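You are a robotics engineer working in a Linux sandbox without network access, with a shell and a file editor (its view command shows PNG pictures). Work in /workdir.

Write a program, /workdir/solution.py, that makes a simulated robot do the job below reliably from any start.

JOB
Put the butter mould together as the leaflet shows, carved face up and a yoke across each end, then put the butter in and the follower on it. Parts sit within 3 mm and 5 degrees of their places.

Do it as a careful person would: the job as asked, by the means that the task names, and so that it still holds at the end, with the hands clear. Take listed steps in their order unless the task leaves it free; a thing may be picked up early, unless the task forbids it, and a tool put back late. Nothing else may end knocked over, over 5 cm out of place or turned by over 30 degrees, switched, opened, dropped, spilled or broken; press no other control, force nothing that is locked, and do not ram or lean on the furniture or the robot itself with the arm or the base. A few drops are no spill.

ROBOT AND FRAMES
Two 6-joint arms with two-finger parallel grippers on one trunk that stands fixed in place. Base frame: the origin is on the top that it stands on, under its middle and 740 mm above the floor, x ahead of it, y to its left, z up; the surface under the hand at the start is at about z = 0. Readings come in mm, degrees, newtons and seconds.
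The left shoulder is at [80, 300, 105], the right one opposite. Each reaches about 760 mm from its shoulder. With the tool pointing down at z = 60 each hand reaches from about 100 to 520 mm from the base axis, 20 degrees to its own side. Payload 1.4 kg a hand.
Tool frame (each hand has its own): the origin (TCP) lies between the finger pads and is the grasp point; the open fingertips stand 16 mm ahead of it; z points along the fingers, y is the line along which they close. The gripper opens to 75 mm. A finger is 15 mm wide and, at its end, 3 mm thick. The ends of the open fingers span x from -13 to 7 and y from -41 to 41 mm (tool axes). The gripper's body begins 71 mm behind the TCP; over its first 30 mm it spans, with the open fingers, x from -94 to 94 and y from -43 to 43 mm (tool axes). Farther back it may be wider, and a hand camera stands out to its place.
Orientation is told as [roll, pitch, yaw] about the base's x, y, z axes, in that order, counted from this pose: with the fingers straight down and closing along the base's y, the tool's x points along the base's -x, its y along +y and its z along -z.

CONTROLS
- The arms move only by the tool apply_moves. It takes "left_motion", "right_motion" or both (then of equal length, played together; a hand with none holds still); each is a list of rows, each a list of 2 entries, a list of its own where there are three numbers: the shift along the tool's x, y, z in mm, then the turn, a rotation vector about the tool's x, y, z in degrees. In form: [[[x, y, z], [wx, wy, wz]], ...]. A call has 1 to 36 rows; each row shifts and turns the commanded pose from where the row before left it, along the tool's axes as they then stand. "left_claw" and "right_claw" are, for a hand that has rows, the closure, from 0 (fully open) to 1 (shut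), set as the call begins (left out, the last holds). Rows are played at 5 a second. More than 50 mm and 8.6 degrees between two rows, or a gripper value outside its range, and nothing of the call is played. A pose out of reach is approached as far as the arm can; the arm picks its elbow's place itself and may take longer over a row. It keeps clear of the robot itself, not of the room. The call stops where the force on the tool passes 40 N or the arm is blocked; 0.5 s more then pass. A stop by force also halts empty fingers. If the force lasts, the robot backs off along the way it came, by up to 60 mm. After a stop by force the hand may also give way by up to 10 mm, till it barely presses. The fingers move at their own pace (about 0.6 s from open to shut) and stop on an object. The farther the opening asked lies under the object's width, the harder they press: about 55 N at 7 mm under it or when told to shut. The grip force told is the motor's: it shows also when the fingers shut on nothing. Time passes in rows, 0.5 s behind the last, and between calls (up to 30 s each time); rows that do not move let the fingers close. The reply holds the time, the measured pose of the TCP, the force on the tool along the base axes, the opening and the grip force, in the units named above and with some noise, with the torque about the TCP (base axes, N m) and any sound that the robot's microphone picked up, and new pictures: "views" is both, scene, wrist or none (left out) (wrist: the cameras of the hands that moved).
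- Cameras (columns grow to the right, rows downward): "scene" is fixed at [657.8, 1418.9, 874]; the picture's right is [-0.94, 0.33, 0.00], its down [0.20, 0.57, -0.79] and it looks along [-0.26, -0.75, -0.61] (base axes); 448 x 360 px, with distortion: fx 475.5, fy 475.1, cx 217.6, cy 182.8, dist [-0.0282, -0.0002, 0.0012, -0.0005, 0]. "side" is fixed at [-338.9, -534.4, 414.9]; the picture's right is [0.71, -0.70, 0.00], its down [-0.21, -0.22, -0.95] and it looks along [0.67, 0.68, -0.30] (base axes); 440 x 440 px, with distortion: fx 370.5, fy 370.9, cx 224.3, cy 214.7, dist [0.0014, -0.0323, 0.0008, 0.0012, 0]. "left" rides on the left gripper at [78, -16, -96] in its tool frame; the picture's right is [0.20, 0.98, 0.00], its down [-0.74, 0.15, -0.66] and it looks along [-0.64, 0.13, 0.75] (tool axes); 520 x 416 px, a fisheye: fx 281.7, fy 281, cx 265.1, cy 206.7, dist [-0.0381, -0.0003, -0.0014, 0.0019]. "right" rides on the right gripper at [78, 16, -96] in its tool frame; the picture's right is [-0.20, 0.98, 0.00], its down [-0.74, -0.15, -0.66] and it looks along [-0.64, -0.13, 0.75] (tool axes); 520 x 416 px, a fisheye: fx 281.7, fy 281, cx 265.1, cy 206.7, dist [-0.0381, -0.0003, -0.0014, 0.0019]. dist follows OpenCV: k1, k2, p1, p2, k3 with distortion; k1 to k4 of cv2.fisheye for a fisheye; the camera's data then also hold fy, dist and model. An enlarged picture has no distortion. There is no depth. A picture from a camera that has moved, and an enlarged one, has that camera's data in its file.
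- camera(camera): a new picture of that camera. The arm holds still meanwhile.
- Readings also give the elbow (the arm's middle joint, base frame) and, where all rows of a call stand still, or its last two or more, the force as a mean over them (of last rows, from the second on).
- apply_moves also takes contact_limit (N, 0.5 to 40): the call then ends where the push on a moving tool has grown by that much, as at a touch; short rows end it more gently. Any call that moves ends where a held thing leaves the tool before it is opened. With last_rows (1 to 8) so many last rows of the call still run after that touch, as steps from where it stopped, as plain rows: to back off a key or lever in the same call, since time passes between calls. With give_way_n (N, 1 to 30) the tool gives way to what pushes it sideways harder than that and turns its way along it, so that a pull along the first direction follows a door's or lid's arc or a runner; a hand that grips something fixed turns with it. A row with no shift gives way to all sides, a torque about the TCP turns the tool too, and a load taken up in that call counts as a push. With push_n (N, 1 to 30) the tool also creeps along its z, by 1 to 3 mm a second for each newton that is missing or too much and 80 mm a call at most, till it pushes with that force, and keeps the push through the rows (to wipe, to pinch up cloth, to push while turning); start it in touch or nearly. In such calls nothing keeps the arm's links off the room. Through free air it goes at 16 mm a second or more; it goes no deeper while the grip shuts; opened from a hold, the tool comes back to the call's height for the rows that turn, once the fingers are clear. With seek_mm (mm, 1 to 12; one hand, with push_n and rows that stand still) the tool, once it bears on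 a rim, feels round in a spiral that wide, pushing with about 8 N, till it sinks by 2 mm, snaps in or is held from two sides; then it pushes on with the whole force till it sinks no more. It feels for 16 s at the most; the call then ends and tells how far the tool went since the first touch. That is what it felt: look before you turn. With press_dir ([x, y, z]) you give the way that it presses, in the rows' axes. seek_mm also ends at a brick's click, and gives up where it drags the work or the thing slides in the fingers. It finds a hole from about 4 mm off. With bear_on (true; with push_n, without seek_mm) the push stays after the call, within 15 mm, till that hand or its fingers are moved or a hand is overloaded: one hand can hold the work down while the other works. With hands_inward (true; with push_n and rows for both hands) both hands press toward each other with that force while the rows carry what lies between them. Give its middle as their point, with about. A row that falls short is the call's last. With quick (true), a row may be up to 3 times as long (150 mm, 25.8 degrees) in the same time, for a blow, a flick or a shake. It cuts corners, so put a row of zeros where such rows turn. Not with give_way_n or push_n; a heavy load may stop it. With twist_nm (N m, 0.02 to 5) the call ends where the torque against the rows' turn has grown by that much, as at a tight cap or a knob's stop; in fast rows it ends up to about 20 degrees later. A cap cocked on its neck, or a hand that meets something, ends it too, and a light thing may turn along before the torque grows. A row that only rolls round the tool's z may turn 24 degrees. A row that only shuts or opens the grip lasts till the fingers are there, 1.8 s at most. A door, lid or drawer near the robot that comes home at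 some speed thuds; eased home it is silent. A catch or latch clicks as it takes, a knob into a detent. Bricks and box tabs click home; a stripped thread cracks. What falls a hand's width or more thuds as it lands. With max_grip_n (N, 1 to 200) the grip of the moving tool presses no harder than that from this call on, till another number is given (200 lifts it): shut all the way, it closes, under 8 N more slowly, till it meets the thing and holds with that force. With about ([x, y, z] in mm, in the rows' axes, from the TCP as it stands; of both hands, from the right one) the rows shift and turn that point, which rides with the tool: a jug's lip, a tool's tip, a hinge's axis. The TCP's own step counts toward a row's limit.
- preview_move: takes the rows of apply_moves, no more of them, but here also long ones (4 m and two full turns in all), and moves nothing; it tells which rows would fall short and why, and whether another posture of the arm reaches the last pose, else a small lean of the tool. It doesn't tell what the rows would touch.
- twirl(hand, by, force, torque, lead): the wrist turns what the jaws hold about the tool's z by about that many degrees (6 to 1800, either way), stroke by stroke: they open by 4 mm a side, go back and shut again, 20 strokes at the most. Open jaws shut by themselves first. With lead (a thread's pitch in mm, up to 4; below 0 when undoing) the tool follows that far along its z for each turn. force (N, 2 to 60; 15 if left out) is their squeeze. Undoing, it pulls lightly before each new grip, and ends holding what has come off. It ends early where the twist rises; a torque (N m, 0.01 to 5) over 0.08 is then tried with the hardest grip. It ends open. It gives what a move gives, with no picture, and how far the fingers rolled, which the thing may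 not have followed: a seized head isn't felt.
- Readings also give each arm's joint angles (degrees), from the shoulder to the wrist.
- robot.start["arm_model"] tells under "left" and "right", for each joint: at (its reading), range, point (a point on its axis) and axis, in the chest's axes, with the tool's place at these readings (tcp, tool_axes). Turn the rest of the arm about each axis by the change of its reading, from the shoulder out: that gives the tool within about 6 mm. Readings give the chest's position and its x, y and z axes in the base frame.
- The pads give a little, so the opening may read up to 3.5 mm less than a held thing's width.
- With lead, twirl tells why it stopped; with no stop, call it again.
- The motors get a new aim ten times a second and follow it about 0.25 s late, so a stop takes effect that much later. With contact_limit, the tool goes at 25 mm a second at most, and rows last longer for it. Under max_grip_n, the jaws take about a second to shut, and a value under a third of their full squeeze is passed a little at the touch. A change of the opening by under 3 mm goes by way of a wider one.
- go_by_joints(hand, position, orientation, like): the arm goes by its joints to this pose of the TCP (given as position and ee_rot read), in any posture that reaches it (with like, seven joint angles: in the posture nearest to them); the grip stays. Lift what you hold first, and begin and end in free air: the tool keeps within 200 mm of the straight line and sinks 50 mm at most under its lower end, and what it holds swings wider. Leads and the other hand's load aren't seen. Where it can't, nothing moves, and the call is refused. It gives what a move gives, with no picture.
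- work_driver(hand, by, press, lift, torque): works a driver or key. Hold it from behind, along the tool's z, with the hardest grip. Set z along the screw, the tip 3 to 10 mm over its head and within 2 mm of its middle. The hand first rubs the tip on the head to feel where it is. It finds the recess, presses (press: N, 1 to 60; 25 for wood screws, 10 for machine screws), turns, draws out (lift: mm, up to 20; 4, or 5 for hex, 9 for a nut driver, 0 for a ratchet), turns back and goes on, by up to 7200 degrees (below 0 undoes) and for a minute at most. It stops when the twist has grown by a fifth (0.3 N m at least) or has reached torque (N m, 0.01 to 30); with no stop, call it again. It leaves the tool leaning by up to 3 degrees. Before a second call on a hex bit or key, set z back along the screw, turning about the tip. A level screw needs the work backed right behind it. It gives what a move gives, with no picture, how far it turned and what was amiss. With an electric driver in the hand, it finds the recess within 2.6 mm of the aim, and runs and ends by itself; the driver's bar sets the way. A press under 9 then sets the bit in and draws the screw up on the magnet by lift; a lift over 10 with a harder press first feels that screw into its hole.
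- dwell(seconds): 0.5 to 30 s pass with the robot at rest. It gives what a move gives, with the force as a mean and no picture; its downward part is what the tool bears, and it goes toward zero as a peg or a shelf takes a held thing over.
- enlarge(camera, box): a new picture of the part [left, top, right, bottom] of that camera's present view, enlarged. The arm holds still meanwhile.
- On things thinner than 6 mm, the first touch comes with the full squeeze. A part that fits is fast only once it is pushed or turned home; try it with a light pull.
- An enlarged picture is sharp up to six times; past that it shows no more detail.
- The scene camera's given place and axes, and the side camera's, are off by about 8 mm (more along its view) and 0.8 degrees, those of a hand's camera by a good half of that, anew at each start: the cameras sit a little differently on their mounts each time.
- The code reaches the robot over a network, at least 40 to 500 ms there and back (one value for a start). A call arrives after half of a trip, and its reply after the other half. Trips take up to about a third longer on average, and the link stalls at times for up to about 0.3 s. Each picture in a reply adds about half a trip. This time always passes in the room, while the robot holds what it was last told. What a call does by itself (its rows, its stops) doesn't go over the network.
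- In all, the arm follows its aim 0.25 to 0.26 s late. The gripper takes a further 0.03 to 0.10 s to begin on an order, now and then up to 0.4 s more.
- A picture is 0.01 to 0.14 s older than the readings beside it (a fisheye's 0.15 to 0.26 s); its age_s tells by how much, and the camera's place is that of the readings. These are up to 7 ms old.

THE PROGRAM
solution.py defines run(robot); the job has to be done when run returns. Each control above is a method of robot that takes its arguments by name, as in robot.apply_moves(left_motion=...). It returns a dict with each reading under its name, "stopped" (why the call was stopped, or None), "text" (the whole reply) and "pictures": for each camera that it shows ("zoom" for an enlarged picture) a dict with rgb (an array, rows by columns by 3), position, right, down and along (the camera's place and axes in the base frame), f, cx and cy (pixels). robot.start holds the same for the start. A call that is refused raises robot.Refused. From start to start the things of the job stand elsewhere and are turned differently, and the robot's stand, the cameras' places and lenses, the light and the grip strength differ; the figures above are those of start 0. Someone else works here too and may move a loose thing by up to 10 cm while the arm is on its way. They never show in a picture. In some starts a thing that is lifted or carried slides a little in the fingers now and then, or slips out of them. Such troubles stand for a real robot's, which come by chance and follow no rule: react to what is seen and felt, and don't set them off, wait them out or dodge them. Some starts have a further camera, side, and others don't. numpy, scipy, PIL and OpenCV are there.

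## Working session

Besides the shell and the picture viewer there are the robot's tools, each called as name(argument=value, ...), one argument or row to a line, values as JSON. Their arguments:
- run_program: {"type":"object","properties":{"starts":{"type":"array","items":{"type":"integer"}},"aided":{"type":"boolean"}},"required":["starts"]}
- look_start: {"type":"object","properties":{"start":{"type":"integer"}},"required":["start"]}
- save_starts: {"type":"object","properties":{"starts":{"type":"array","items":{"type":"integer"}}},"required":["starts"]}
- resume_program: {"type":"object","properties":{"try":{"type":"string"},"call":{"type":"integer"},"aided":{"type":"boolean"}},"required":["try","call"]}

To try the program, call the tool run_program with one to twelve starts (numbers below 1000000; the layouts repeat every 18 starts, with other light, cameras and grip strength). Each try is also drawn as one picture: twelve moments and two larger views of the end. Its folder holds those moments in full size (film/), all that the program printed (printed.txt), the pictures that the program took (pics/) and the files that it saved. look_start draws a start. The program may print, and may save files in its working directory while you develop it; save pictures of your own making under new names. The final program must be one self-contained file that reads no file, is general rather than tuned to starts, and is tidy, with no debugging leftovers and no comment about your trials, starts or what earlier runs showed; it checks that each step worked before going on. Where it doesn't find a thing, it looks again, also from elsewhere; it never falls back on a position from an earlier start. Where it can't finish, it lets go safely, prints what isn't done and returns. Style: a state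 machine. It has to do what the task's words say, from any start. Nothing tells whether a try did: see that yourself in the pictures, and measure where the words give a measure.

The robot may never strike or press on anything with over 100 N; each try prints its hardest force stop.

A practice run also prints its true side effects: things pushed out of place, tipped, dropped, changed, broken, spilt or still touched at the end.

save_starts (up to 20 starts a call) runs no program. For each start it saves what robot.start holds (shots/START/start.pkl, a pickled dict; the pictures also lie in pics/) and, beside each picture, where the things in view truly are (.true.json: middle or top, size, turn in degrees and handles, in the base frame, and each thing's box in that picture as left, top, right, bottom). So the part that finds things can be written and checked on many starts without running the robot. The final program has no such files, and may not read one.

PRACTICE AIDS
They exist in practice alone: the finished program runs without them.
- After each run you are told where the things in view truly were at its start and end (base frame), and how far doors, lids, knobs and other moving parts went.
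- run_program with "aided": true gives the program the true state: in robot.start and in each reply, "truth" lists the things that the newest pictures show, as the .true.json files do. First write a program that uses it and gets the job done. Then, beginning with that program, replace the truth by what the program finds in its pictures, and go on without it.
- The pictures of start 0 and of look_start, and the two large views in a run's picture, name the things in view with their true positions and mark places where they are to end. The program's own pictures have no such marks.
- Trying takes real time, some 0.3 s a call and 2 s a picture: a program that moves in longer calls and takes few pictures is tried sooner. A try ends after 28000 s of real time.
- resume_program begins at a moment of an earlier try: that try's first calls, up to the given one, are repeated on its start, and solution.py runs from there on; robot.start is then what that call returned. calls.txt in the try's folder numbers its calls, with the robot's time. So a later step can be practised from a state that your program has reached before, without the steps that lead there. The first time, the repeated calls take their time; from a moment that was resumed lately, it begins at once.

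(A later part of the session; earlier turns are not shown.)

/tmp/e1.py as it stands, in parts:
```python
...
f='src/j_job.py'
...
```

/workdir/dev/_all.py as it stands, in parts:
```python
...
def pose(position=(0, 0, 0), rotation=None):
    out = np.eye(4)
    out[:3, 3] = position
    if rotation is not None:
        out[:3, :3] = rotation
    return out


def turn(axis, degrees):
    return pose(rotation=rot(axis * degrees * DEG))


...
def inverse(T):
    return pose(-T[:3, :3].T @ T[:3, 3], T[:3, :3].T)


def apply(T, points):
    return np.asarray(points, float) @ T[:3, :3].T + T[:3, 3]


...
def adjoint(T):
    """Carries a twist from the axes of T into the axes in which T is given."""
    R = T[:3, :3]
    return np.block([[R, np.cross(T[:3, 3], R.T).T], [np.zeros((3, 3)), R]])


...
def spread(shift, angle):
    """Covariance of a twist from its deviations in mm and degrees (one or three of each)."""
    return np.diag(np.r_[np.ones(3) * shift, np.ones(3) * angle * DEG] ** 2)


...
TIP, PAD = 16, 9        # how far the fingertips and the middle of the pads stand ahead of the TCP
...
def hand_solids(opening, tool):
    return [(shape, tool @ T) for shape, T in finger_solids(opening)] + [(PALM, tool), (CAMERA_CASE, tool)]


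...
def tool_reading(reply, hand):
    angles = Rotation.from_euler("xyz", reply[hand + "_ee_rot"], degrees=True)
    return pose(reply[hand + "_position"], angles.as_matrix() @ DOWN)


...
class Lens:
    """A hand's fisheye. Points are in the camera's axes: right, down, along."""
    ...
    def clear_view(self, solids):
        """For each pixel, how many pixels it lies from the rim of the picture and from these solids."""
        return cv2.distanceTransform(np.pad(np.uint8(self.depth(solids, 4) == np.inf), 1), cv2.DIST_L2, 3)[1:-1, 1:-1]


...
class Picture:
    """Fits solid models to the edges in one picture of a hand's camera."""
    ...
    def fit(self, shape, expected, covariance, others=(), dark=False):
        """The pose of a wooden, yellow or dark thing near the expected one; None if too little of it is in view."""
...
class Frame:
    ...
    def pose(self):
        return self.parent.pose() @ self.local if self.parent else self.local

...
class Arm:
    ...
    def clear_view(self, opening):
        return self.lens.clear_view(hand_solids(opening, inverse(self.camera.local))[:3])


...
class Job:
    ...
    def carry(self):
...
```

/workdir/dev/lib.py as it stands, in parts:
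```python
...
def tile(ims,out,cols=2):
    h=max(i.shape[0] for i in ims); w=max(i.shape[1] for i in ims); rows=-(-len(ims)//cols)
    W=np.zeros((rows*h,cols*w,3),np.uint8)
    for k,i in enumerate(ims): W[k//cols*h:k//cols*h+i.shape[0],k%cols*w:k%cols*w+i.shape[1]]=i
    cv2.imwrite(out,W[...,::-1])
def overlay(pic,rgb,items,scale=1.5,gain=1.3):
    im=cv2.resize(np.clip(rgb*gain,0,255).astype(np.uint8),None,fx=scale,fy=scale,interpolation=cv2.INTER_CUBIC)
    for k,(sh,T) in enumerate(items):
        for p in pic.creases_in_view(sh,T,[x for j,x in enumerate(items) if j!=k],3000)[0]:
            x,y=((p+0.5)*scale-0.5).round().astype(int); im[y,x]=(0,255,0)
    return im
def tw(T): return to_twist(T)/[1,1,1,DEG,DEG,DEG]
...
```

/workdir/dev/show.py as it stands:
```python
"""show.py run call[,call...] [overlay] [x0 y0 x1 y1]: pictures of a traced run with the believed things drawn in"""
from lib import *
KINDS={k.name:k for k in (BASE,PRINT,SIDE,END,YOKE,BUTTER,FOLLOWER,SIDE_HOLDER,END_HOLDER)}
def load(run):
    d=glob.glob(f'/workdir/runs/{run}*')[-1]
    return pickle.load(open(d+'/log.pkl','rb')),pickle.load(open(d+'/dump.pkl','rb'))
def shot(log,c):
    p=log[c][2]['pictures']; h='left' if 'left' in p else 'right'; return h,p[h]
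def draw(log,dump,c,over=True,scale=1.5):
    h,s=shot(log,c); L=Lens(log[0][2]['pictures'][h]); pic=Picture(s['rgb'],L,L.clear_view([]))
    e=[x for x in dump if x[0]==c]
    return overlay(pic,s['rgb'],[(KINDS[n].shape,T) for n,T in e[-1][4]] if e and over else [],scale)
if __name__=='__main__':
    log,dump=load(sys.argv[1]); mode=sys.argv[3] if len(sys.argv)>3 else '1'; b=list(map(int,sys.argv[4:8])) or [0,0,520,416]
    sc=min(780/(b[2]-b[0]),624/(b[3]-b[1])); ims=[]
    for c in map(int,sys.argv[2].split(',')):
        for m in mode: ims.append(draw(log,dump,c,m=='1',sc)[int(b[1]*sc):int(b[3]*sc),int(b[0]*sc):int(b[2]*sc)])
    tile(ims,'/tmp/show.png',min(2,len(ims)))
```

```bash
cd /workdir; sed -n '/def creases_in_view/,/^class /p' src/d_vision.py; sed -n '/def clear_view/,/^class/p' src/d_vision.py
```

```text
    def creases_in_view(self, shape, T, others, most):
        """Pixels on visible creases, their normals, how a twist moves them, and on which side the background lies."""
        points = apply(T, shape.points)
        chosen = RANDOM.permutation(np.flatnonzero(self.shows(points)))[:2 * most]
        solids = [(shape, T), *others]
        chosen = chosen[first_hits(solids, unit(points[chosen]))[0] > np.linalg.norm(points[chosen], axis=1) - 0.6][:most]
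        points = points[chosen]
        pixels = self.lens.project(points)
        along = unit(self.lens.project(points + 0.1 * shape.tangents[chosen] @ T[:3, :3].T) - pixels)
        normals = along[:, ::-1] * (-1, 1)
        shifts = np.einsum("kij,ij->ik", self.lens.project(points + 0.01 * T[:3, :3].T[:, None]) - pixels, normals) * 100
        behind, ahead = (first_hits(solids, self.lens.rays(pixels + step * normals))[1] < 0 for step in (-1.5, 1.5))
        return pixels, normals, np.hstack([shifts, np.cross(shape.points[chosen], shifts)]), 1 * behind - 1 * ahead

    def _edges_across(self, pixels, normals, outline, offsets, cue):
        """Along each normal: the edge strength, and how well an edge there would suit. The cue is high on the thing."""
        across, along = normals[:, None], normals[:, None, ::-1] * (-1, 1)
        line = pixels[:, None] + across * offsets[:, None]
        slope = np.stack([sum(lookup(s, line + step * along) for step in (-1.5, 0, 1.5)) / 3 for s in self.slopes], -1)
        strength, aslant = (np.linalg.norm((slope * way[:, :, None]).sum(3), axis=2) for way in (across, along))
        contrast = np.maximum(strength - aslant, 0) / (lookup(self.image, line).mean(2) + 30)
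        rise = (lookup(cue, line + 2.5 * across) - lookup(cue, line - 2.5 * across)) * outline[:, None]
        suits = np.where(outline[:, None], np.clip(rise / 0.12, 0, 1), 0.6 * np.clip(lookup(cue, line) / 0.05, 0, 1))
        return strength, suits * contrast ** 2 / (contrast ** 2 + 0.04 ** 2)

    def _search(self, shape, T, covariance, others, cue):
        """The best pose within the covariance, by rounds of ever narrower random draws."""
        pixels, normals, J, outline = self.creases_in_view(shape, T, others, 250)
        if len(pixels) < 20:
            return T
        reach = int(min(70, 3 * np.sqrt(((J @ covariance) * J).sum(1).max()) + 3))
        suits = self._edges_across(pixels, normals, outline, np.arange(-reach, reach + 1.0), cue)[1]
        mean, scatter, stiffness = np.zeros(6), covariance, np.linalg.inv(covariance)
        for _ in range(9):
            blur = 0.35 * np.sqrt(((J @ scatter) * J).sum(1).mean())
            if blur < 0.15:
                break
            layer = cv2.GaussianBlur(maximum_filter1d(suits, 2 * int(blur / 2) + 1, axis=1), (0, 1), max(0.7 * blur, 0.4))
            draws = RANDOM.multivariate_normal(mean, scatter, 1200, check_valid="ignore")
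            columns = np.clip(np.rint(draws @ J.T) + reach, 0, 2 * reach).astype(int)
            score = 100 * layer[np.arange(len(J)), columns].mean(1) - 0.25 * ((draws @ stiffness) * draws).sum(1)
            best = draws[np.argsort(-score)[:50]]
            mean, scatter = best.mean(0), 1.2 * np.cov(best.T) + 0.1 * scatter
        return T @ from_twist(mean)

    def fit(self, shape, expected, covariance, others=(), dark=False):
        """The pose of a wooden, yellow or dark thing near the expected one; None if too little of it is in view."""
        cue = self.darkness if dark else self.warmth
        T = self._search(shape, expected, covariance, others, cue)
        T = self._search(shape, T, covariance / 9, others, cue)
        stiffness, offsets = np.linalg.inv(covariance), np.arange(-6, 6.1, 0.5)
        for width in (2.5, 1.5, 1.0):
            pixels, normals, J, outline = self.creases_in_view(shape, T, others, 500)
            if len(pixels) < 20:
                return None
            strength, suits = self._edges_across(pixels, normals, outline, offsets, cue)
            before, at, after = strength[:, :-2], strength[:, 1:-1], strength[:, 2:]
            peaks = ((at > before) & (at >= after)) * suits[:, 1:-1]
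            places = offsets[1:-1] + 0.5 * np.clip(0.5 * (before - after) / (before - 2 * at + after - 1e-6), -0.5, 0.5)
            step, drift, rows = np.zeros(6), to_twist(inverse(expected) @ T), np.arange(len(J))
            for _ in range(5):
                weights = peaks * np.exp(-0.5 * ((places - (J @ step)[:, None]) / width) ** 2)
                best = weights.argmax(1)
                weight, found = weights[rows, best], places[rows, best]
                information, pull = (J.T * weight) @ J / 2, J.T @ (weight * found) / 2
                step = np.linalg.solve(information + stiffness, pull - stiffness @ drift)
            T = T @ from_twist(step)
        share = 2 / (2 + len(J) / 30)       # the points of one edge err together
        return Fit(T, share * information, share * (pull - information @ step), (weight > 0.2).mean())


class Overhead:
    def clear_view(self, solids):
        """For each pixel, how many pixels it lies from the rim of the picture and from these solids."""
        return cv2.distanceTransform(np.pad(np.uint8(self.depth(solids, 4) == np.inf), 1), cv2.DIST_L2, 3)[1:-1, 1:-1]


def lookup(layer, pixels):
    """The layer's values at a two-dimensional array of pixels; zero outside."""
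    return cv2.remap(layer, np.asarray(pixels, np.float32), None, cv2.INTER_LINEAR)


@dataclass
class Fit:
```

```bash
cd /workdir/dev; cat > pivot.py <<'EOF'
"""pivot.py run name before after...: in-hand fits with several priors"""
from show import *
ims=[]
def test(run,name,before,*after):
    log,dump=load(run); shape=KINDS[name].shape
    for c in after:
        h,sh=shot(log,c); w=log[c][2][h+'_grip_width']; s0=log[0][2]['pictures'][h]; L=Lens(s0)
        tool=inverse(pose(s0['position'],np.column_stack([s0[k] for k in('right','down','along')])))@tool_reading(log[0][2],h)
        def held(c):
            th=[x for x in dump if x[0]==c][-1][4]; i=min((i for i,(n,P) in enumerate(th) if n==name),key=lambda i:np.linalg.norm(apply(th[i][1],shape.middle)-tool[:3,3]))
            return th[i][1],[(KINDS[k].shape,Q) for j,(k,Q) in enumerate(th) if j!=i]
        P=held(before)[0]; P1,others=held(c); pic=Picture(sh['rgb'],L,L.clear_view(hand_solids(w,tool)[:3]))
        pads=inverse(P)@tool@pose(PAD*Z); carry=adjoint(pads); cov=carry@spread([1,.6,1],[1,4,1])@carry.T
        R=[(a,pic.fit(shape,P@pads@turn(Y,a)@inverse(pads),cov,others)) for a in range(-50,51,10)]
        R=sorted([(f.quality,a,f) for a,f in R if f],key=lambda r:-r[0]); E=lambda Q:tw(inverse(pads)@inverse(P)@Q@pads).round(0)
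        print(run[-3:],c,'ran',E(P1),' | '.join('a%d q%.2f %s'%(a,q,E(f.pose)[[0,2,4]]) for q,a,f in R[:4]))
        ims.append(overlay(pic,sh['rgb'],[(shape,R[0][2].pose)],2,1)[100:600,380:680])
test('022_start312','end board',93,93,113,114,136)
import re
for run in ('022_start310','022_start313','022_start316','022_start317'):
    T=open(f'/workdir/runs/{run}/trace.txt').read(); last=None
    ev=re.findall(r'\[(\d+) \d+s\] (== INSERT end board|== GRIP|== RECEIVE|  track end board)',T); first=None; prev=None; n=0
    for k,(c,e) in enumerate(ev):
        if e in('== GRIP','== RECEIVE'): first=None
        if e.startswith('== INSERT') and k+1<len(ev):
            c2=int(ev[k+1][0])
            if first is None: first=c2
            else:
                try: test(run,'end board',first,int(c),c2)
                except Exception as x: print('skip',c,x)
tile(ims[:15],'/tmp/show.png',5)
EOF
timeout 500 python3 pivot.py
```

```text
312 93 ran [-0. -0. -0.  0. -0. -0.] a0 q0.76 [ 0. -0. -0.] | a10 q0.75 [-0.  0.  0.] | a-10 q0.71 [ 2.  1. -4.] | a-20 q0.68 [ 4.  3. -8.]
312 113 ran [  4.  -2. -12.  -1. -22.  -2.] a-50 q0.66 [  0.  -1. -54.] | a-40 q0.64 [  0.   0. -44.] | a-30 q0.63 [  0.   1. -35.] | a-20 q0.60 [ -1.  -1. -19.]
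312 114 ran [  3.  -2. -12.  -1. -22.  -1.] a-20 q0.73 [ -1.   0. -20.] | a-10 q0.73 [ -2.   0. -19.] | a-50 q0.72 [  0.  -0. -46.] | a-40 q0.72 [  1.  -0. -45.]Traceback (most recent call last):
  File "/workdir/dev/pivot.py", line 18, in <module>
    test('022_start312','end board',93,93,113,114,136)
    ~~~~^^^^^^^^^^^^^^^^^^^^^^^^^^^^^^^^^^^^^^^^^^^^^^
  File "/workdir/dev/pivot.py", line 7, in test
    h,sh=shot(log,c); w=log[c][2][h+'_grip_width']; s0=log[0][2]['pictures'][h]; L=Lens(s0)
                        ~~~~~~~~~^^^^^^^^^^^^^^^^^
KeyError: 'left_grip_width'
```

```bash
cd /workdir/runs; awk '/plan butter/{f=1} f' 022_start316/trace.txt | grep -v "track base" | cut -c1-170 | head -84
```

```text
[286 550s] plan butter right x 0 lean 28 seat 0 cost 3.4 [ 206.3 -259.7   -1.3]
[286 550s] == CALIBRATE butter
[286 550s] == APPROACH butter
[288 558s] == GRIP butter
[290 561s]    glide err [-0.2 -0.2  0.1] [-0.1  0.3  0. ] w 72.8
[291 564s]    grip (0, 20) w 46.9 N 17.2
[292 566s]    glide err [-0.   0.6  0.4] [ 0.4 -0.  -0. ] w 46.9
[292 566s] == CARRY butter
[293 572s]   track butter True s1.2 q0.71 [ 0.1  2.   0.3  0.2 -0.1  1.5] q0.46 [-12.7   2.   -4.8  -1.3   1.2   1.2] q0.56 [-16.5   5.9 -12.3   5.7   9.9  -0.1] q0.56 [ 
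[293 572s]   MISS [-3.5  0.   0.   0.   0.   0. ]
[293 572s] == INSERT butter
[294 575s]   track side board holder True s4.7 q0.88 [ 0.1 -3.   2.4  0.  -0.2 -0.5]
[294 575s]   track butter True s1.5 q0.77 [-1.   0.7  0.8  0.5  0.5  0. ] q0.46 [-12.3   1.9  -2.1  -0.3   2.3  -0.3] q0.58 [-15.6   4.2  -9.2   3.7   9.2  -1.3] q0.56 [ 
[295 581s]    settle want [-1.5 -1.5 68. ] got [-4.2 -0.8 71.5] [ 3.9  4.6 -0.1] F [-1.6 -0.9 -1.2]
[296 582s]    glide want [-1.5 -1.5 55.5] got [-2.  -3.9 56.1] [ 4.3  4.1 -0.5] F [-2.6 -1.4  2. ]
[297 584s]    glide want [ 2.3  0.6 55.5] got [ 1.6 -2.4 55.6] [ 4.4  4.1 -0.3] F [-2.3 -0.6 -0.4]
[298 584s]    glide want [ 2.5  1.4 55.5] got [ 1.4 -0.3 55.6] [ 4.5  4.1 -0. ] F [-2.1 -1.5 -0.9]
[299 585s]    glide want [ 3.   0.4 55.5] got [ 2.3 -2.  55.3] [ 4.5  4.2 -0.2] F [-0.5 -0.2 -2.4]
[300 587s]    glide want [ 3.   0.4 55.5] got [ 1.8 -1.4 56.9] [4.6 0.3 0.2] F [ 3.3  1.5 -2.4]
[301 589s]    glide want [ 1.   0.4 40.5] got [-4.5 -5.1 43.5] [5.2 1.1 0.1] F [0.5 0.  3.6]
[302 591s]    glide want [ 4.6  5.1 40.5] got [-4.5 -2.3 43.5] [5.6 2.  0.1] F [-0.5 -0.9  0.9]
[303 592s]    glide want [ 5.9  6.6 40.5] got [-3.4  0.4 42.8] [ 5.3  1.9 -0.2] F [-3.7 -0.9  1.6]
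[304 593s]    glide want [ 5.9  6.6 40.5] got [-3.1  0.5 42.9] [ 5.3  1.8 -0.3] F [-2.2 -0.6  0.1]
[305 594s]    glide want [ 5.9  6.6 40.5] got [-2.9  0.7 42.9] [ 5.2  1.8 -0.2] F [-3.2 -1.1  0.2]
[306 595s]    glide want [ 5.9  6.5 40.5] got [ 1.7  3.6 43.3] [ 0.7  0.9 -0.2] F [ 1.4  0.9 -1.2]
[307 596s]    glide want [ 4.4  4.1 40.5] got [ 1.3  2.8 43.1] [ 0.1  0.7 -0.2] F [ 1.9  2.6 -1.5]
[308 597s]    glide want [ 3.3  2.4 40.5] got [-0.1  1.6 42.8] [ 0.   0.7 -0.2] F [ 2.2  1.9 -1.4]
[309 597s]    glide want [ 3.3  1.4 38.5] got [-0.3  1.2 40.4] [-0.3  0.9  0.2] F [-1.  -0.3  0.9]
[310 598s]    glide want [ 1.8  0.1 36.5] got [-4.  -1.4 39.4] [0.  1.2 0.3] F [ 3.   2.2 -2.4]
[311 599s]    glide want [ 2.5  0.5 30. ] got [-4.4 -1.4 31.9] [0.2 1.4 0.3] F [-3.9 -1.5  0.3]
[312 601s]    glide want [ 3.   0.7 23.5] got [-4.4 -1.7 25.8] [0.2 1.4 0.4] F [-3.5 -1.8  0.1]
[313 602s]    glide want [-4.4 -1.7 25.8] got [-6.4 -3.  28.1] [0.3 1.9 0.4] F [ 1.7  1.8 -2.8]
[313 602s]   track butter False s0.0 q0.35 [-1.   1.2 -1.6 -0.  -1.7 -0.5] q0.51 [ 2.6  0.9  5.3 -0.2 -9.  -0.8]
[313 602s] !! Setback the butter is not in the hand as it should be
[313 602s] == RECOVER butter
[314 604s]    glide want [-4.6 -1.9 68. ] got [-6.5 -4.3 70.2] [0.6 2.8 0.7] F [ 2.1  2.5 -3.1]
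[314 604s] == CARRY butter
[315 606s]   track butter True s0.0 q0.44 [  6.8   0.8   7.4   0.2 -13.1  -0.3] q0.41 [-16.    3.5 -13.1   0.6  12.3   0.8] q0.42 [ -8.5   3.5 -14.5   0.7   3.2   0.8] q0
[315 606s] == INSERT butter
[316 610s]   track butter True s4.6 q0.84 [ 1.2 -1.9  1.4  0.8  0.2 -2. ]
[317 614s]    settle want [-1.5 -1.5 68. ] got [-1.9 -1.  66.4] [ 4.5  3.7 -0.1] F [-0.4  0.  -1.3]
[318 616s]    glide want [-1.5 -1.5 55.5] got [-3.  -1.5 56.5] [3.9 4.2 0.2] F [-0.5  0.3 -0.7]
[319 617s]    glide want [ 3.2 -1.4 55.5] got [-0.2 -0.1 57.7] [3.5 4.9 0.4] F [-3.3  1.6 -1.3]
[320 618s]    glide want [ 4.8 -2.3 55.5] got [ 0.8 -0.7 59.1] [3.4 5.  0.5] F [-3.6  1.7 -1. ]
[321 619s]    glide want [ 5.6 -2.7 55.5] got [ 1.1 -1.1 58.9] [3.3 5.1 0.6] F [-2.6  2.2 -1.5]
[322 621s]    glide want [ 5.6 -2.7 55.5] got [ 1.5 -1.1 58.6] [3.1 1.2 0.2] F [ 0.7 -0.8 -1.9]
[323 623s]    glide want [ 3.6 -2.7 40.5] got [ 0.1 -0.4 43.2] [2.9 0.9 0.3] F [-0.9  0.1  0.7]
[324 624s]    glide want [ 3.6 -0.7 40.5] got [ 0.3  1.8 42.5] [3.  0.9 0. ] F [ 1.1 -0.5 -1.5]
[325 624s]    glide want [ 3.3 -1.7 40.5] got [-0.   1.  42.8] [3.  0.9 0.1] F [-0.2  0.5 -1.1]
[326 626s]    glide want [ 3.3 -1.7 40.5] got [-0.5 -0.8 42.4] [-0.6  0.9 -0. ] F [-3.1  2.3 -0.7]
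[327 627s]    glide want [ 3.7 -0.7 40.5] got [ 0.3  1.6 43. ] [-0.8  0.9 -0.2] F [-0.6 -0.7 -2. ]
[328 627s]    glide want [ 3.4 -1.7 40.5] got [-0.1  0.8 43.1] [-0.8  0.9 -0.1] F [-1.3  0.2 -2.1]
[329 628s]    glide want [ 3.4 -1.9 38.5] got [-0.2  0.3 41.3] [-0.9  1.   0.1] F [-0.9  0.3  0.4]
[330 629s]    glide want [ 1.7 -1.1 37.2] got [-1.5  1.9 40.7] [-0.9  0.8 -0.2] F [ 1.8 -1.6 -0.6]
[331 630s]    glide want [ 1.5 -1.4 30.4] got [-1.2  1.3 32.7] [-0.8  0.8 -0.1] F [-0.4  1.   0.5]
[332 631s]    glide want [ 1.3 -1.3 23.5] got [-2.9  2.3 26.6] [-1.   1.  -0.1] F [0.  0.4 1.3]
[333 632s]    glide want [-2.9  2.3 26.6] got [-3.3  2.2 27.1] [-1.1  1.  -0.1] F [ 1.4 -1.5 -0.3]
[333 632s]   track butter None s0.0
[333 632s] !! Setback the butter is not in the hand as it should be
[333 632s] == RECOVER butter
[334 635s]    glide want [-3.7  2.1 69.1] got [-4.6  3.  69.1] [-1.4  1.1  0.3] F [-0.6  0.1 -2.6]
[334 635s] == CARRY butter
[334 635s] == SET_DOWN butter
[334 635s] !! Setback there is no free spot for the butter
[334 635s] == RECOVER butter
[335 636s]    glide want [-4.6  3.  69.2] got [-4.1  3.2 69.6] [-1.2  0.8  0.2] F [ 1.2 -0.4 -2.8]
[335 636s] == CARRY butter
[335 636s] == SET_DOWN butter
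[335 636s] !! Setback there is no free spot for the butter
[335 636s] == RECOVER butter
[336 637s]    glide want [-4.1  3.2 69.6] got [-4.2  3.3 69.7] [-1.2  0.8  0.3] F [-0.2 -1.1 -2.4]
[336 637s] == CARRY butter
[336 637s] == SET_DOWN butter
[336 637s] !! Setback there is no free spot for the butter
[336 637s] == RECOVER butter
[337 638s]    glide want [-4.2  3.3 69.7] got [-4.7  2.4 69.8] [-1.2  0.8  0.4] F [ 0.3 -1.3 -2.4]
[337 638s] == CARRY butter
[337 638s] == SET_DOWN butter
[337 638s] !! Setback there is no free spot for the butter
[337 638s] == RECOVER butter
[338 639s]    glide want [-4.7  2.4 69.8] got [-4.7  2.4 69.9] [-1.3  0.9  0.3] F [-0.2 -0.  -0.8]
[338 639s] == CARRY butter
[338 639s] == SET_DOWN butter
[338 639s] !! Setback there is no free spot for the butter
```

```bash
cd /workdir/runs; grep -n "!!\|^.*plan \|MISS\|STOPPED\|SET_DOWN\|SPLAY" 022_start310/trace.txt | cut -c1-170; grep -B14 -A3 "side board is not in its seat" 022_start310/trace.txt | cut -c1-170
```

```text
21:[12 66s] plan print block left x 0 lean 14 seat 0 cost 3.5 [281.  755.2  -0. ]
31:[19 88s]   MISS [0. 0. 0. 0. 0. 0.]
60:[37 118s] plan side board left x 0 lean 7 seat 0 cost 0.1 [379.3 569.1   8. ]
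71:[43 135s]   MISS [0. 0. 0. 0. 0. 0.]
98:[64 169s] !! Setback the side board is not in its seat yet
136:[88 210s] plan side board left x 0 lean 14 seat 1 cost 0.4 [441.4 553.9   8.1]
147:[94 229s]   MISS [0. 0. 0. 0. 0. 0.]
180:[120 265s] plan end board left x 0 lean 7 seat 0 cost 0.1 [265.3  98.8   8.1]
191:[126 281s]   MISS [-2.3  0.   0.   0.   0.  -3.1]
213:[145 315s] !! Setback the end board did not go in
243:[168 351s]   SPLAY 0.6 q0.87 [-0.2  0.1 -0.3  0.1  0.1  0. ] q0.89 [ 0.1 -0.3 -0.1 -0.7 -0.1  0. ]
251:[173 358s] !! Setback the end board is not in the hand as it should be
274:[190 393s] !! Setback the end board did not go in
302:[211 425s]   SPLAY 5.3 q0.85 [-0.2 -0.3  0.1 -0.3  0.1  0.1] q0.88 [ 0.2 -0.1  1.1 -5.  -0.1 -0.1]
308:[215 434s]   SPLAY 2.6 q0.84 [-0.4 -0.4  0.3 -0.2  0.1 -0.1] q0.89 [ 0.3  0.3  1.  -2.4 -0.2 -0.2]
323:[228 451s] plan end board left x 0 lean 7 seat 1 cost 0.6 [280.2  41.3   8.1]
334:[237 468s]   MISS [1.6 0.  0.  0.  0.  3.3]
359:[258 501s]   SPLAY 7.1 q0.89 [ 0.   0.  -1.1 -2.4  0.1 -0.3] q0.84 [ 0.3 -0.2 -0.7 -4.7 -0.1 -0.2]
364:[261 509s]   SPLAY 4.8 q0.87 [-0.4  0.2 -0.9  0.   0.1 -0.2] q0.86 [-0.5 -0.7 -0.4 -4.8 -0.1 -0.1]
370:[266 522s]   SPLAY 1.2 q0.82 [-0.1  0.3 -1.  -0.5  0.   0.3] q0.86 [-0.3 -0.6 -0.4 -0.8 -0.1  0.5]
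388:[281 539s] plan yoke left x 0 lean 0 seat 1 cost 1.7 [454.4 213.3  -0.1]
399:[290 557s]   MISS [0. 0. 0. 0. 0. 0.]
420:[308 592s] !! Setback the yoke did not go in
427:[311 599s] !! Setback the left arm was stopped: left hand out of reach, approached as far as the arm can
429:[312 600s] !! Setback the left arm was stopped: left hand out of reach, approached as far as the arm can
462:[340 642s] plan yoke left x 0 lean 7 seat 1 cost 2.0 [379.3  23.4  -0.1]
470:[351 656s] == SET_DOWN yoke
479:[361 670s] plan yoke left x 0 lean 0 seat 1 cost 1.7 [342.9 155.   -1.4]
486:[372 681s] plan yoke left x 0 lean 0 seat 1 cost 1.6 [335.6 157.4  -2.4]
493:[378 687s] plan yoke left x 0 lean 7 seat 1 cost 1.6 [330.6 162.7  -3.5]
507:[385 703s]   MISS [ 0.  -2.3  0.   0.   0.   2.4]
538:[405 739s] plan butter left x 0 lean 7 seat 0 cost 1.3 [194.7 -90.1   8.6]
549:[412 762s]   MISS [-2.9  0.   0.   0.   0.   0. ]
573:[431 790s] !! Setback the butter is not in the hand as it should be
596:[448 826s] !! Setback the butter did not go in
600:[449 828s] == SET_DOWN butter
608:[454 840s] plan butter left x 0 lean 21 seat 0 cost 2.4 [430.9 343.9   0.5]
651:[488 898s] plan follower left x 0 lean 7 seat 0 cost 0.6 [ 29.5 456.6   0.3]
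661:[497 919s]   MISS [0. 0. 0. 0. 0. 0.]
[54 153s]    glide want [5.1 6.9 6.5] got [1.6 0.2 7.7] [11.2  0.5 -0.3] F [-2.9 -2.   1.1]
[55 154s]    glide want [4.2 7.6 6.5] got [1.8 0.5 8.2] [11.4  0.2 -0.2] F [-0.9 -1.6 -0.6]
[56 156s]    glide want [3.1 8.2 6.5] got [2.3 3.7 7.5] [0.8 0.2 0.1] F [-0.8  0.9 -0.1]
[57 157s]    glide want [2.  7.3 6.5] got [1.2 3.4 7.3] [ 0.5  0.1 -0.2] F [ 0.8 -0.2  1.1]
[58 158s]    glide want [1.9 6.4 6.5] got [2.3 3.1 7.6] [ 0.2 -0.1 -0. ] F [-1.7 -0.1  0.5]
[59 159s]    glide want [0.9 4.7 4.5] got [0.6 2.5 5.9] [ 0.1 -0.2 -0.3] F [-0.3  0.9  3.5]
[60 160s]    glide want [0.1 1.  1.1] got [0.6 2.4 3.5] [-0.3 -0.2 -0.1] F [-3.1  1.7 10.3]
[61 162s]    glide want [-0.2 -0.5 -2.5] got [1.  3.  2.3] [-0.5 -0.1  0.1] F [-4.5  1.7 22.5]
[62 167s]    glide want [ 1.4 -2.8 -0.4] got [0.5 1.4 2.2] [-0.4  0.3 -0.1] F [-3.3 -1.   8.6]
[63 168s]    glide want [ 0.  -0.  -2.5] got [-0.2  1.8  1.6] [ 0.   0.4 -0.1] F [-1.7  0.7 15.8]
[64 169s]    glide want [-0.2  1.8  1.6] got [-0.5  1.6  2.2] [ 0.   0.4 -0.1] F [2.  1.3 5.4]
[64 169s]   track base True s1.5 q0.91 [-1.5 -2.2 -0.1  0.   0.1  0.3]
[64 169s]   track side board True s3.1 q0.89 [-3.5  0.2  0.9  0.2  3.7  0.2]
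[64 169s]   HELDFIT side board m7.4 [-0.3  0.4  3.2  0.1  2.4 -0.4]
[64 169s] !! Setback the side board is not in its seat yet
[64 169s] == RECOVER side board
[65 171s]    glide want [ 0.2 -1.  26.4] got [-1.3 -1.9 26.7] [ 0.4 -2.2 -0.4] F [-0.6 -0.5 -1.5]
[65 171s] == CARRY side board
```

```bash
cd /workdir/dev; python3 show.py 022_start316 294,313,315,333 1; sed -n '399,480p' ../runs/022_start310/trace.txt | grep -v "track base" | cut -c1-150 | awk 'NR<32 || NR>58'
```

```text
[290 557s]   MISS [0. 0. 0. 0. 0. 0.]
[290 557s] == INSERT yoke
[291 560s]   track yoke True s0.0 q0.65 [ 1.3  0.2 -1.6  0.4 -0.3  0.3] q0.49 [ 1.3  1.4  4.7 -0.3  5.4 -2.3] q0.59 [-1.6  1.3  7.6 -0.3  7.5 -2.2] q0
[292 566s]    settle want [ 3.5 -2.5 31.5] got [ 1.7 -3.1 31.5] [ 8.8  4.2 -0.1] F [-1.  -0.  -0.8]
[293 567s]    glide want [ 3.5 -2.5 19. ] got [ 3.5 -2.3 19.7] [9.2 3.9 0. ] F [-1.8  2.1  9. ]
[294 568s]    glide want [ 0.  -2.5 19. ] got [-0.6 -2.5 20. ] [ 9.1  3.9 -0.4] F [0.8 1.4 2.9]
[295 570s]    glide want [-1.  -2.5 19. ] got [ 3.5 -2.9 24.6] [ 9.  -0.9  0.1] F [-0.   3.   9.3]
[296 572s]    glide want [-3.6 -2.2  4. ] got [11.2 -4.8 15.9] [ 9.6 -3.8  0.2] F [ 0.1  1.3 14.2]
[297 574s]    glide want [-8.2  4.   4. ] got [ 4.5 -0.9 14.3] [10.3 -3.   0.4] F [ 1.6 -0.2  6.2]
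[298 575s]    glide want [-8.2  4.   4. ] got [ 4.2 -0.4 14. ] [10.2 -2.9  0.2] F [2.2 0.  6.3]
[299 576s]    glide want [-8.2  4.   4. ] got [ 3.9  0.2 13.8] [10.1 -2.9  0.2] F [ 2.  -0.9  6.9]
[300 577s]    glide want [-8.2  4.   4. ] got [ 3.6  0.5 13.6] [10.  -2.8  0.2] F [ 1.  -0.7  6.2]
[301 579s]    glide want [-8.2  4.   4. ] got [ 7.2  0.9 13.5] [ 0.8 -3.5 -0. ] F [ 0.  -0.2  7.4]
[302 580s]    glide want [-8.2  4.   4. ] got [ 7.3  1.4 13.6] [ 0.5 -3.5  0.2] F [ 0.  -0.5  6.2]
[303 581s]    glide want [-8.2  4.   4. ] got [ 7.1  1.6 13.7] [ 0.5 -3.5  0.2] F [ 1.  -0.5  5.7]
[304 582s]    glide want [-8.2  3.   2. ] got [ 8.2  1.3 13.1] [ 0.5 -3.6 -0. ] F [ 0.2 -0.4  8.8]
[305 583s]    glide want [-4.1  1.   6.2] got [ 9.2  0.6 14. ] [ 0.4 -3.1 -0.2] F [-0.9  0.5  2.1]
[306 584s]    glide want [-4.1  1.  -2.5] got [13.4  1.  10. ] [ 0.3 -4.1 -0.4] F [-4.2  0.7 21.9]
[307 590s]    glide want [ 1.2 -0.6  4.8] got [6.1 1.9 7.5] [-0.3 -0.9 -1.1] F [-1.   0.4  2.2]
[308 592s]    glide want [-0.   0.  -2.5] got [7.6 1.7 5.1] [ 0.  -1.2 -0.4] F [-3.7  0.6 22.9]
[308 592s] !! Setback the yoke did not go in
[308 592s] == RECOVER yoke
[309 593s]    glide want [ 7.5  1.6 33.8] got [ 6.9  1.4 33.1] [ 0.  -0.9 -0.5] F [ 0.1 -0.8 -1. ]
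[309 593s] == CARRY yoke
[310 595s]   track yoke True s0.0 q0.74 [-8.5 -1.2 -6.9  0.2 -3.4  1.7] q0.92 [-13.3   0.3  13.9  -0.4  20.8  -4.5] q0.93 [-11.3  -0.   10.4  -0.2  12
[310 595s] == INSERT yoke
[311 599s] !! Setback the left arm was stopped: left hand out of reach, approached as far as the arm can
[311 599s] == RECOVER yoke
[312 600s] !! Setback the left arm was stopped: left hand out of reach, approached as far as the arm can
[312 600s] == RECOVER yoke
[313 601s]    glide want [-1.1 -3.4 33.5] got [-0.9 -3.4 32.3] [8.5 7.8 0.6] F [-0.4 -0.   0.6]
[334 642s] == CHOOSE 
[340 642s] plan yoke left x 0 lean 7 seat 1 cost 2.0 [379.3  23.4  -0.1]
[340 642s] == CALIBRATE yoke
[340 642s] == APPROACH yoke
[347 648s] == GRIP yoke
[349 653s]    glide err [-3.9 -0.6 -1.5] [-0.1  0.3 -0.3] w 39.8
[350 655s]    grip (0, 200) w 13.1 N 52.3
[351 656s]    glide err [-2.9  0.1 -2.1] [ 0.1  0.2 -0.2] w 13.1
[351 656s] == CARRY yoke
[351 656s] == SET_DOWN yoke
[352 662s]   track yoke True s3.2 q0.76 [-0.7 -0.  -0.5  5.7 -0.9 -0.7] q0.74 [ 4.1 -2.   7.3  2.5  1.5 -5.1] q0.74 [ 5.7 -1.9  7.2  3.3  3.5 -4.5] q0
[353 666s]    glide err [-5.8  1.5  1. ] [ 0.7  0.7 -0.9] w 13.1
[354 667s]    glide err [-0.9 -0.6 -0.3] [-0.3 -0.1 -0.1] w 13.1
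[354 667s] == RELEASE yoke
[355 668s]    grip (19,) w 19.1 N 0.0
[356 670s]    glide err [-1.7  0.2 -1.4] [0.3 0.1 0. ] w 19.1
[356 670s] == CHOOSE 
[361 670s] plan yoke left x 0 lean 0 seat 1 cost 1.7 [342.9 155.   -1.4]
[361 670s] == CALIBRATE yoke
```

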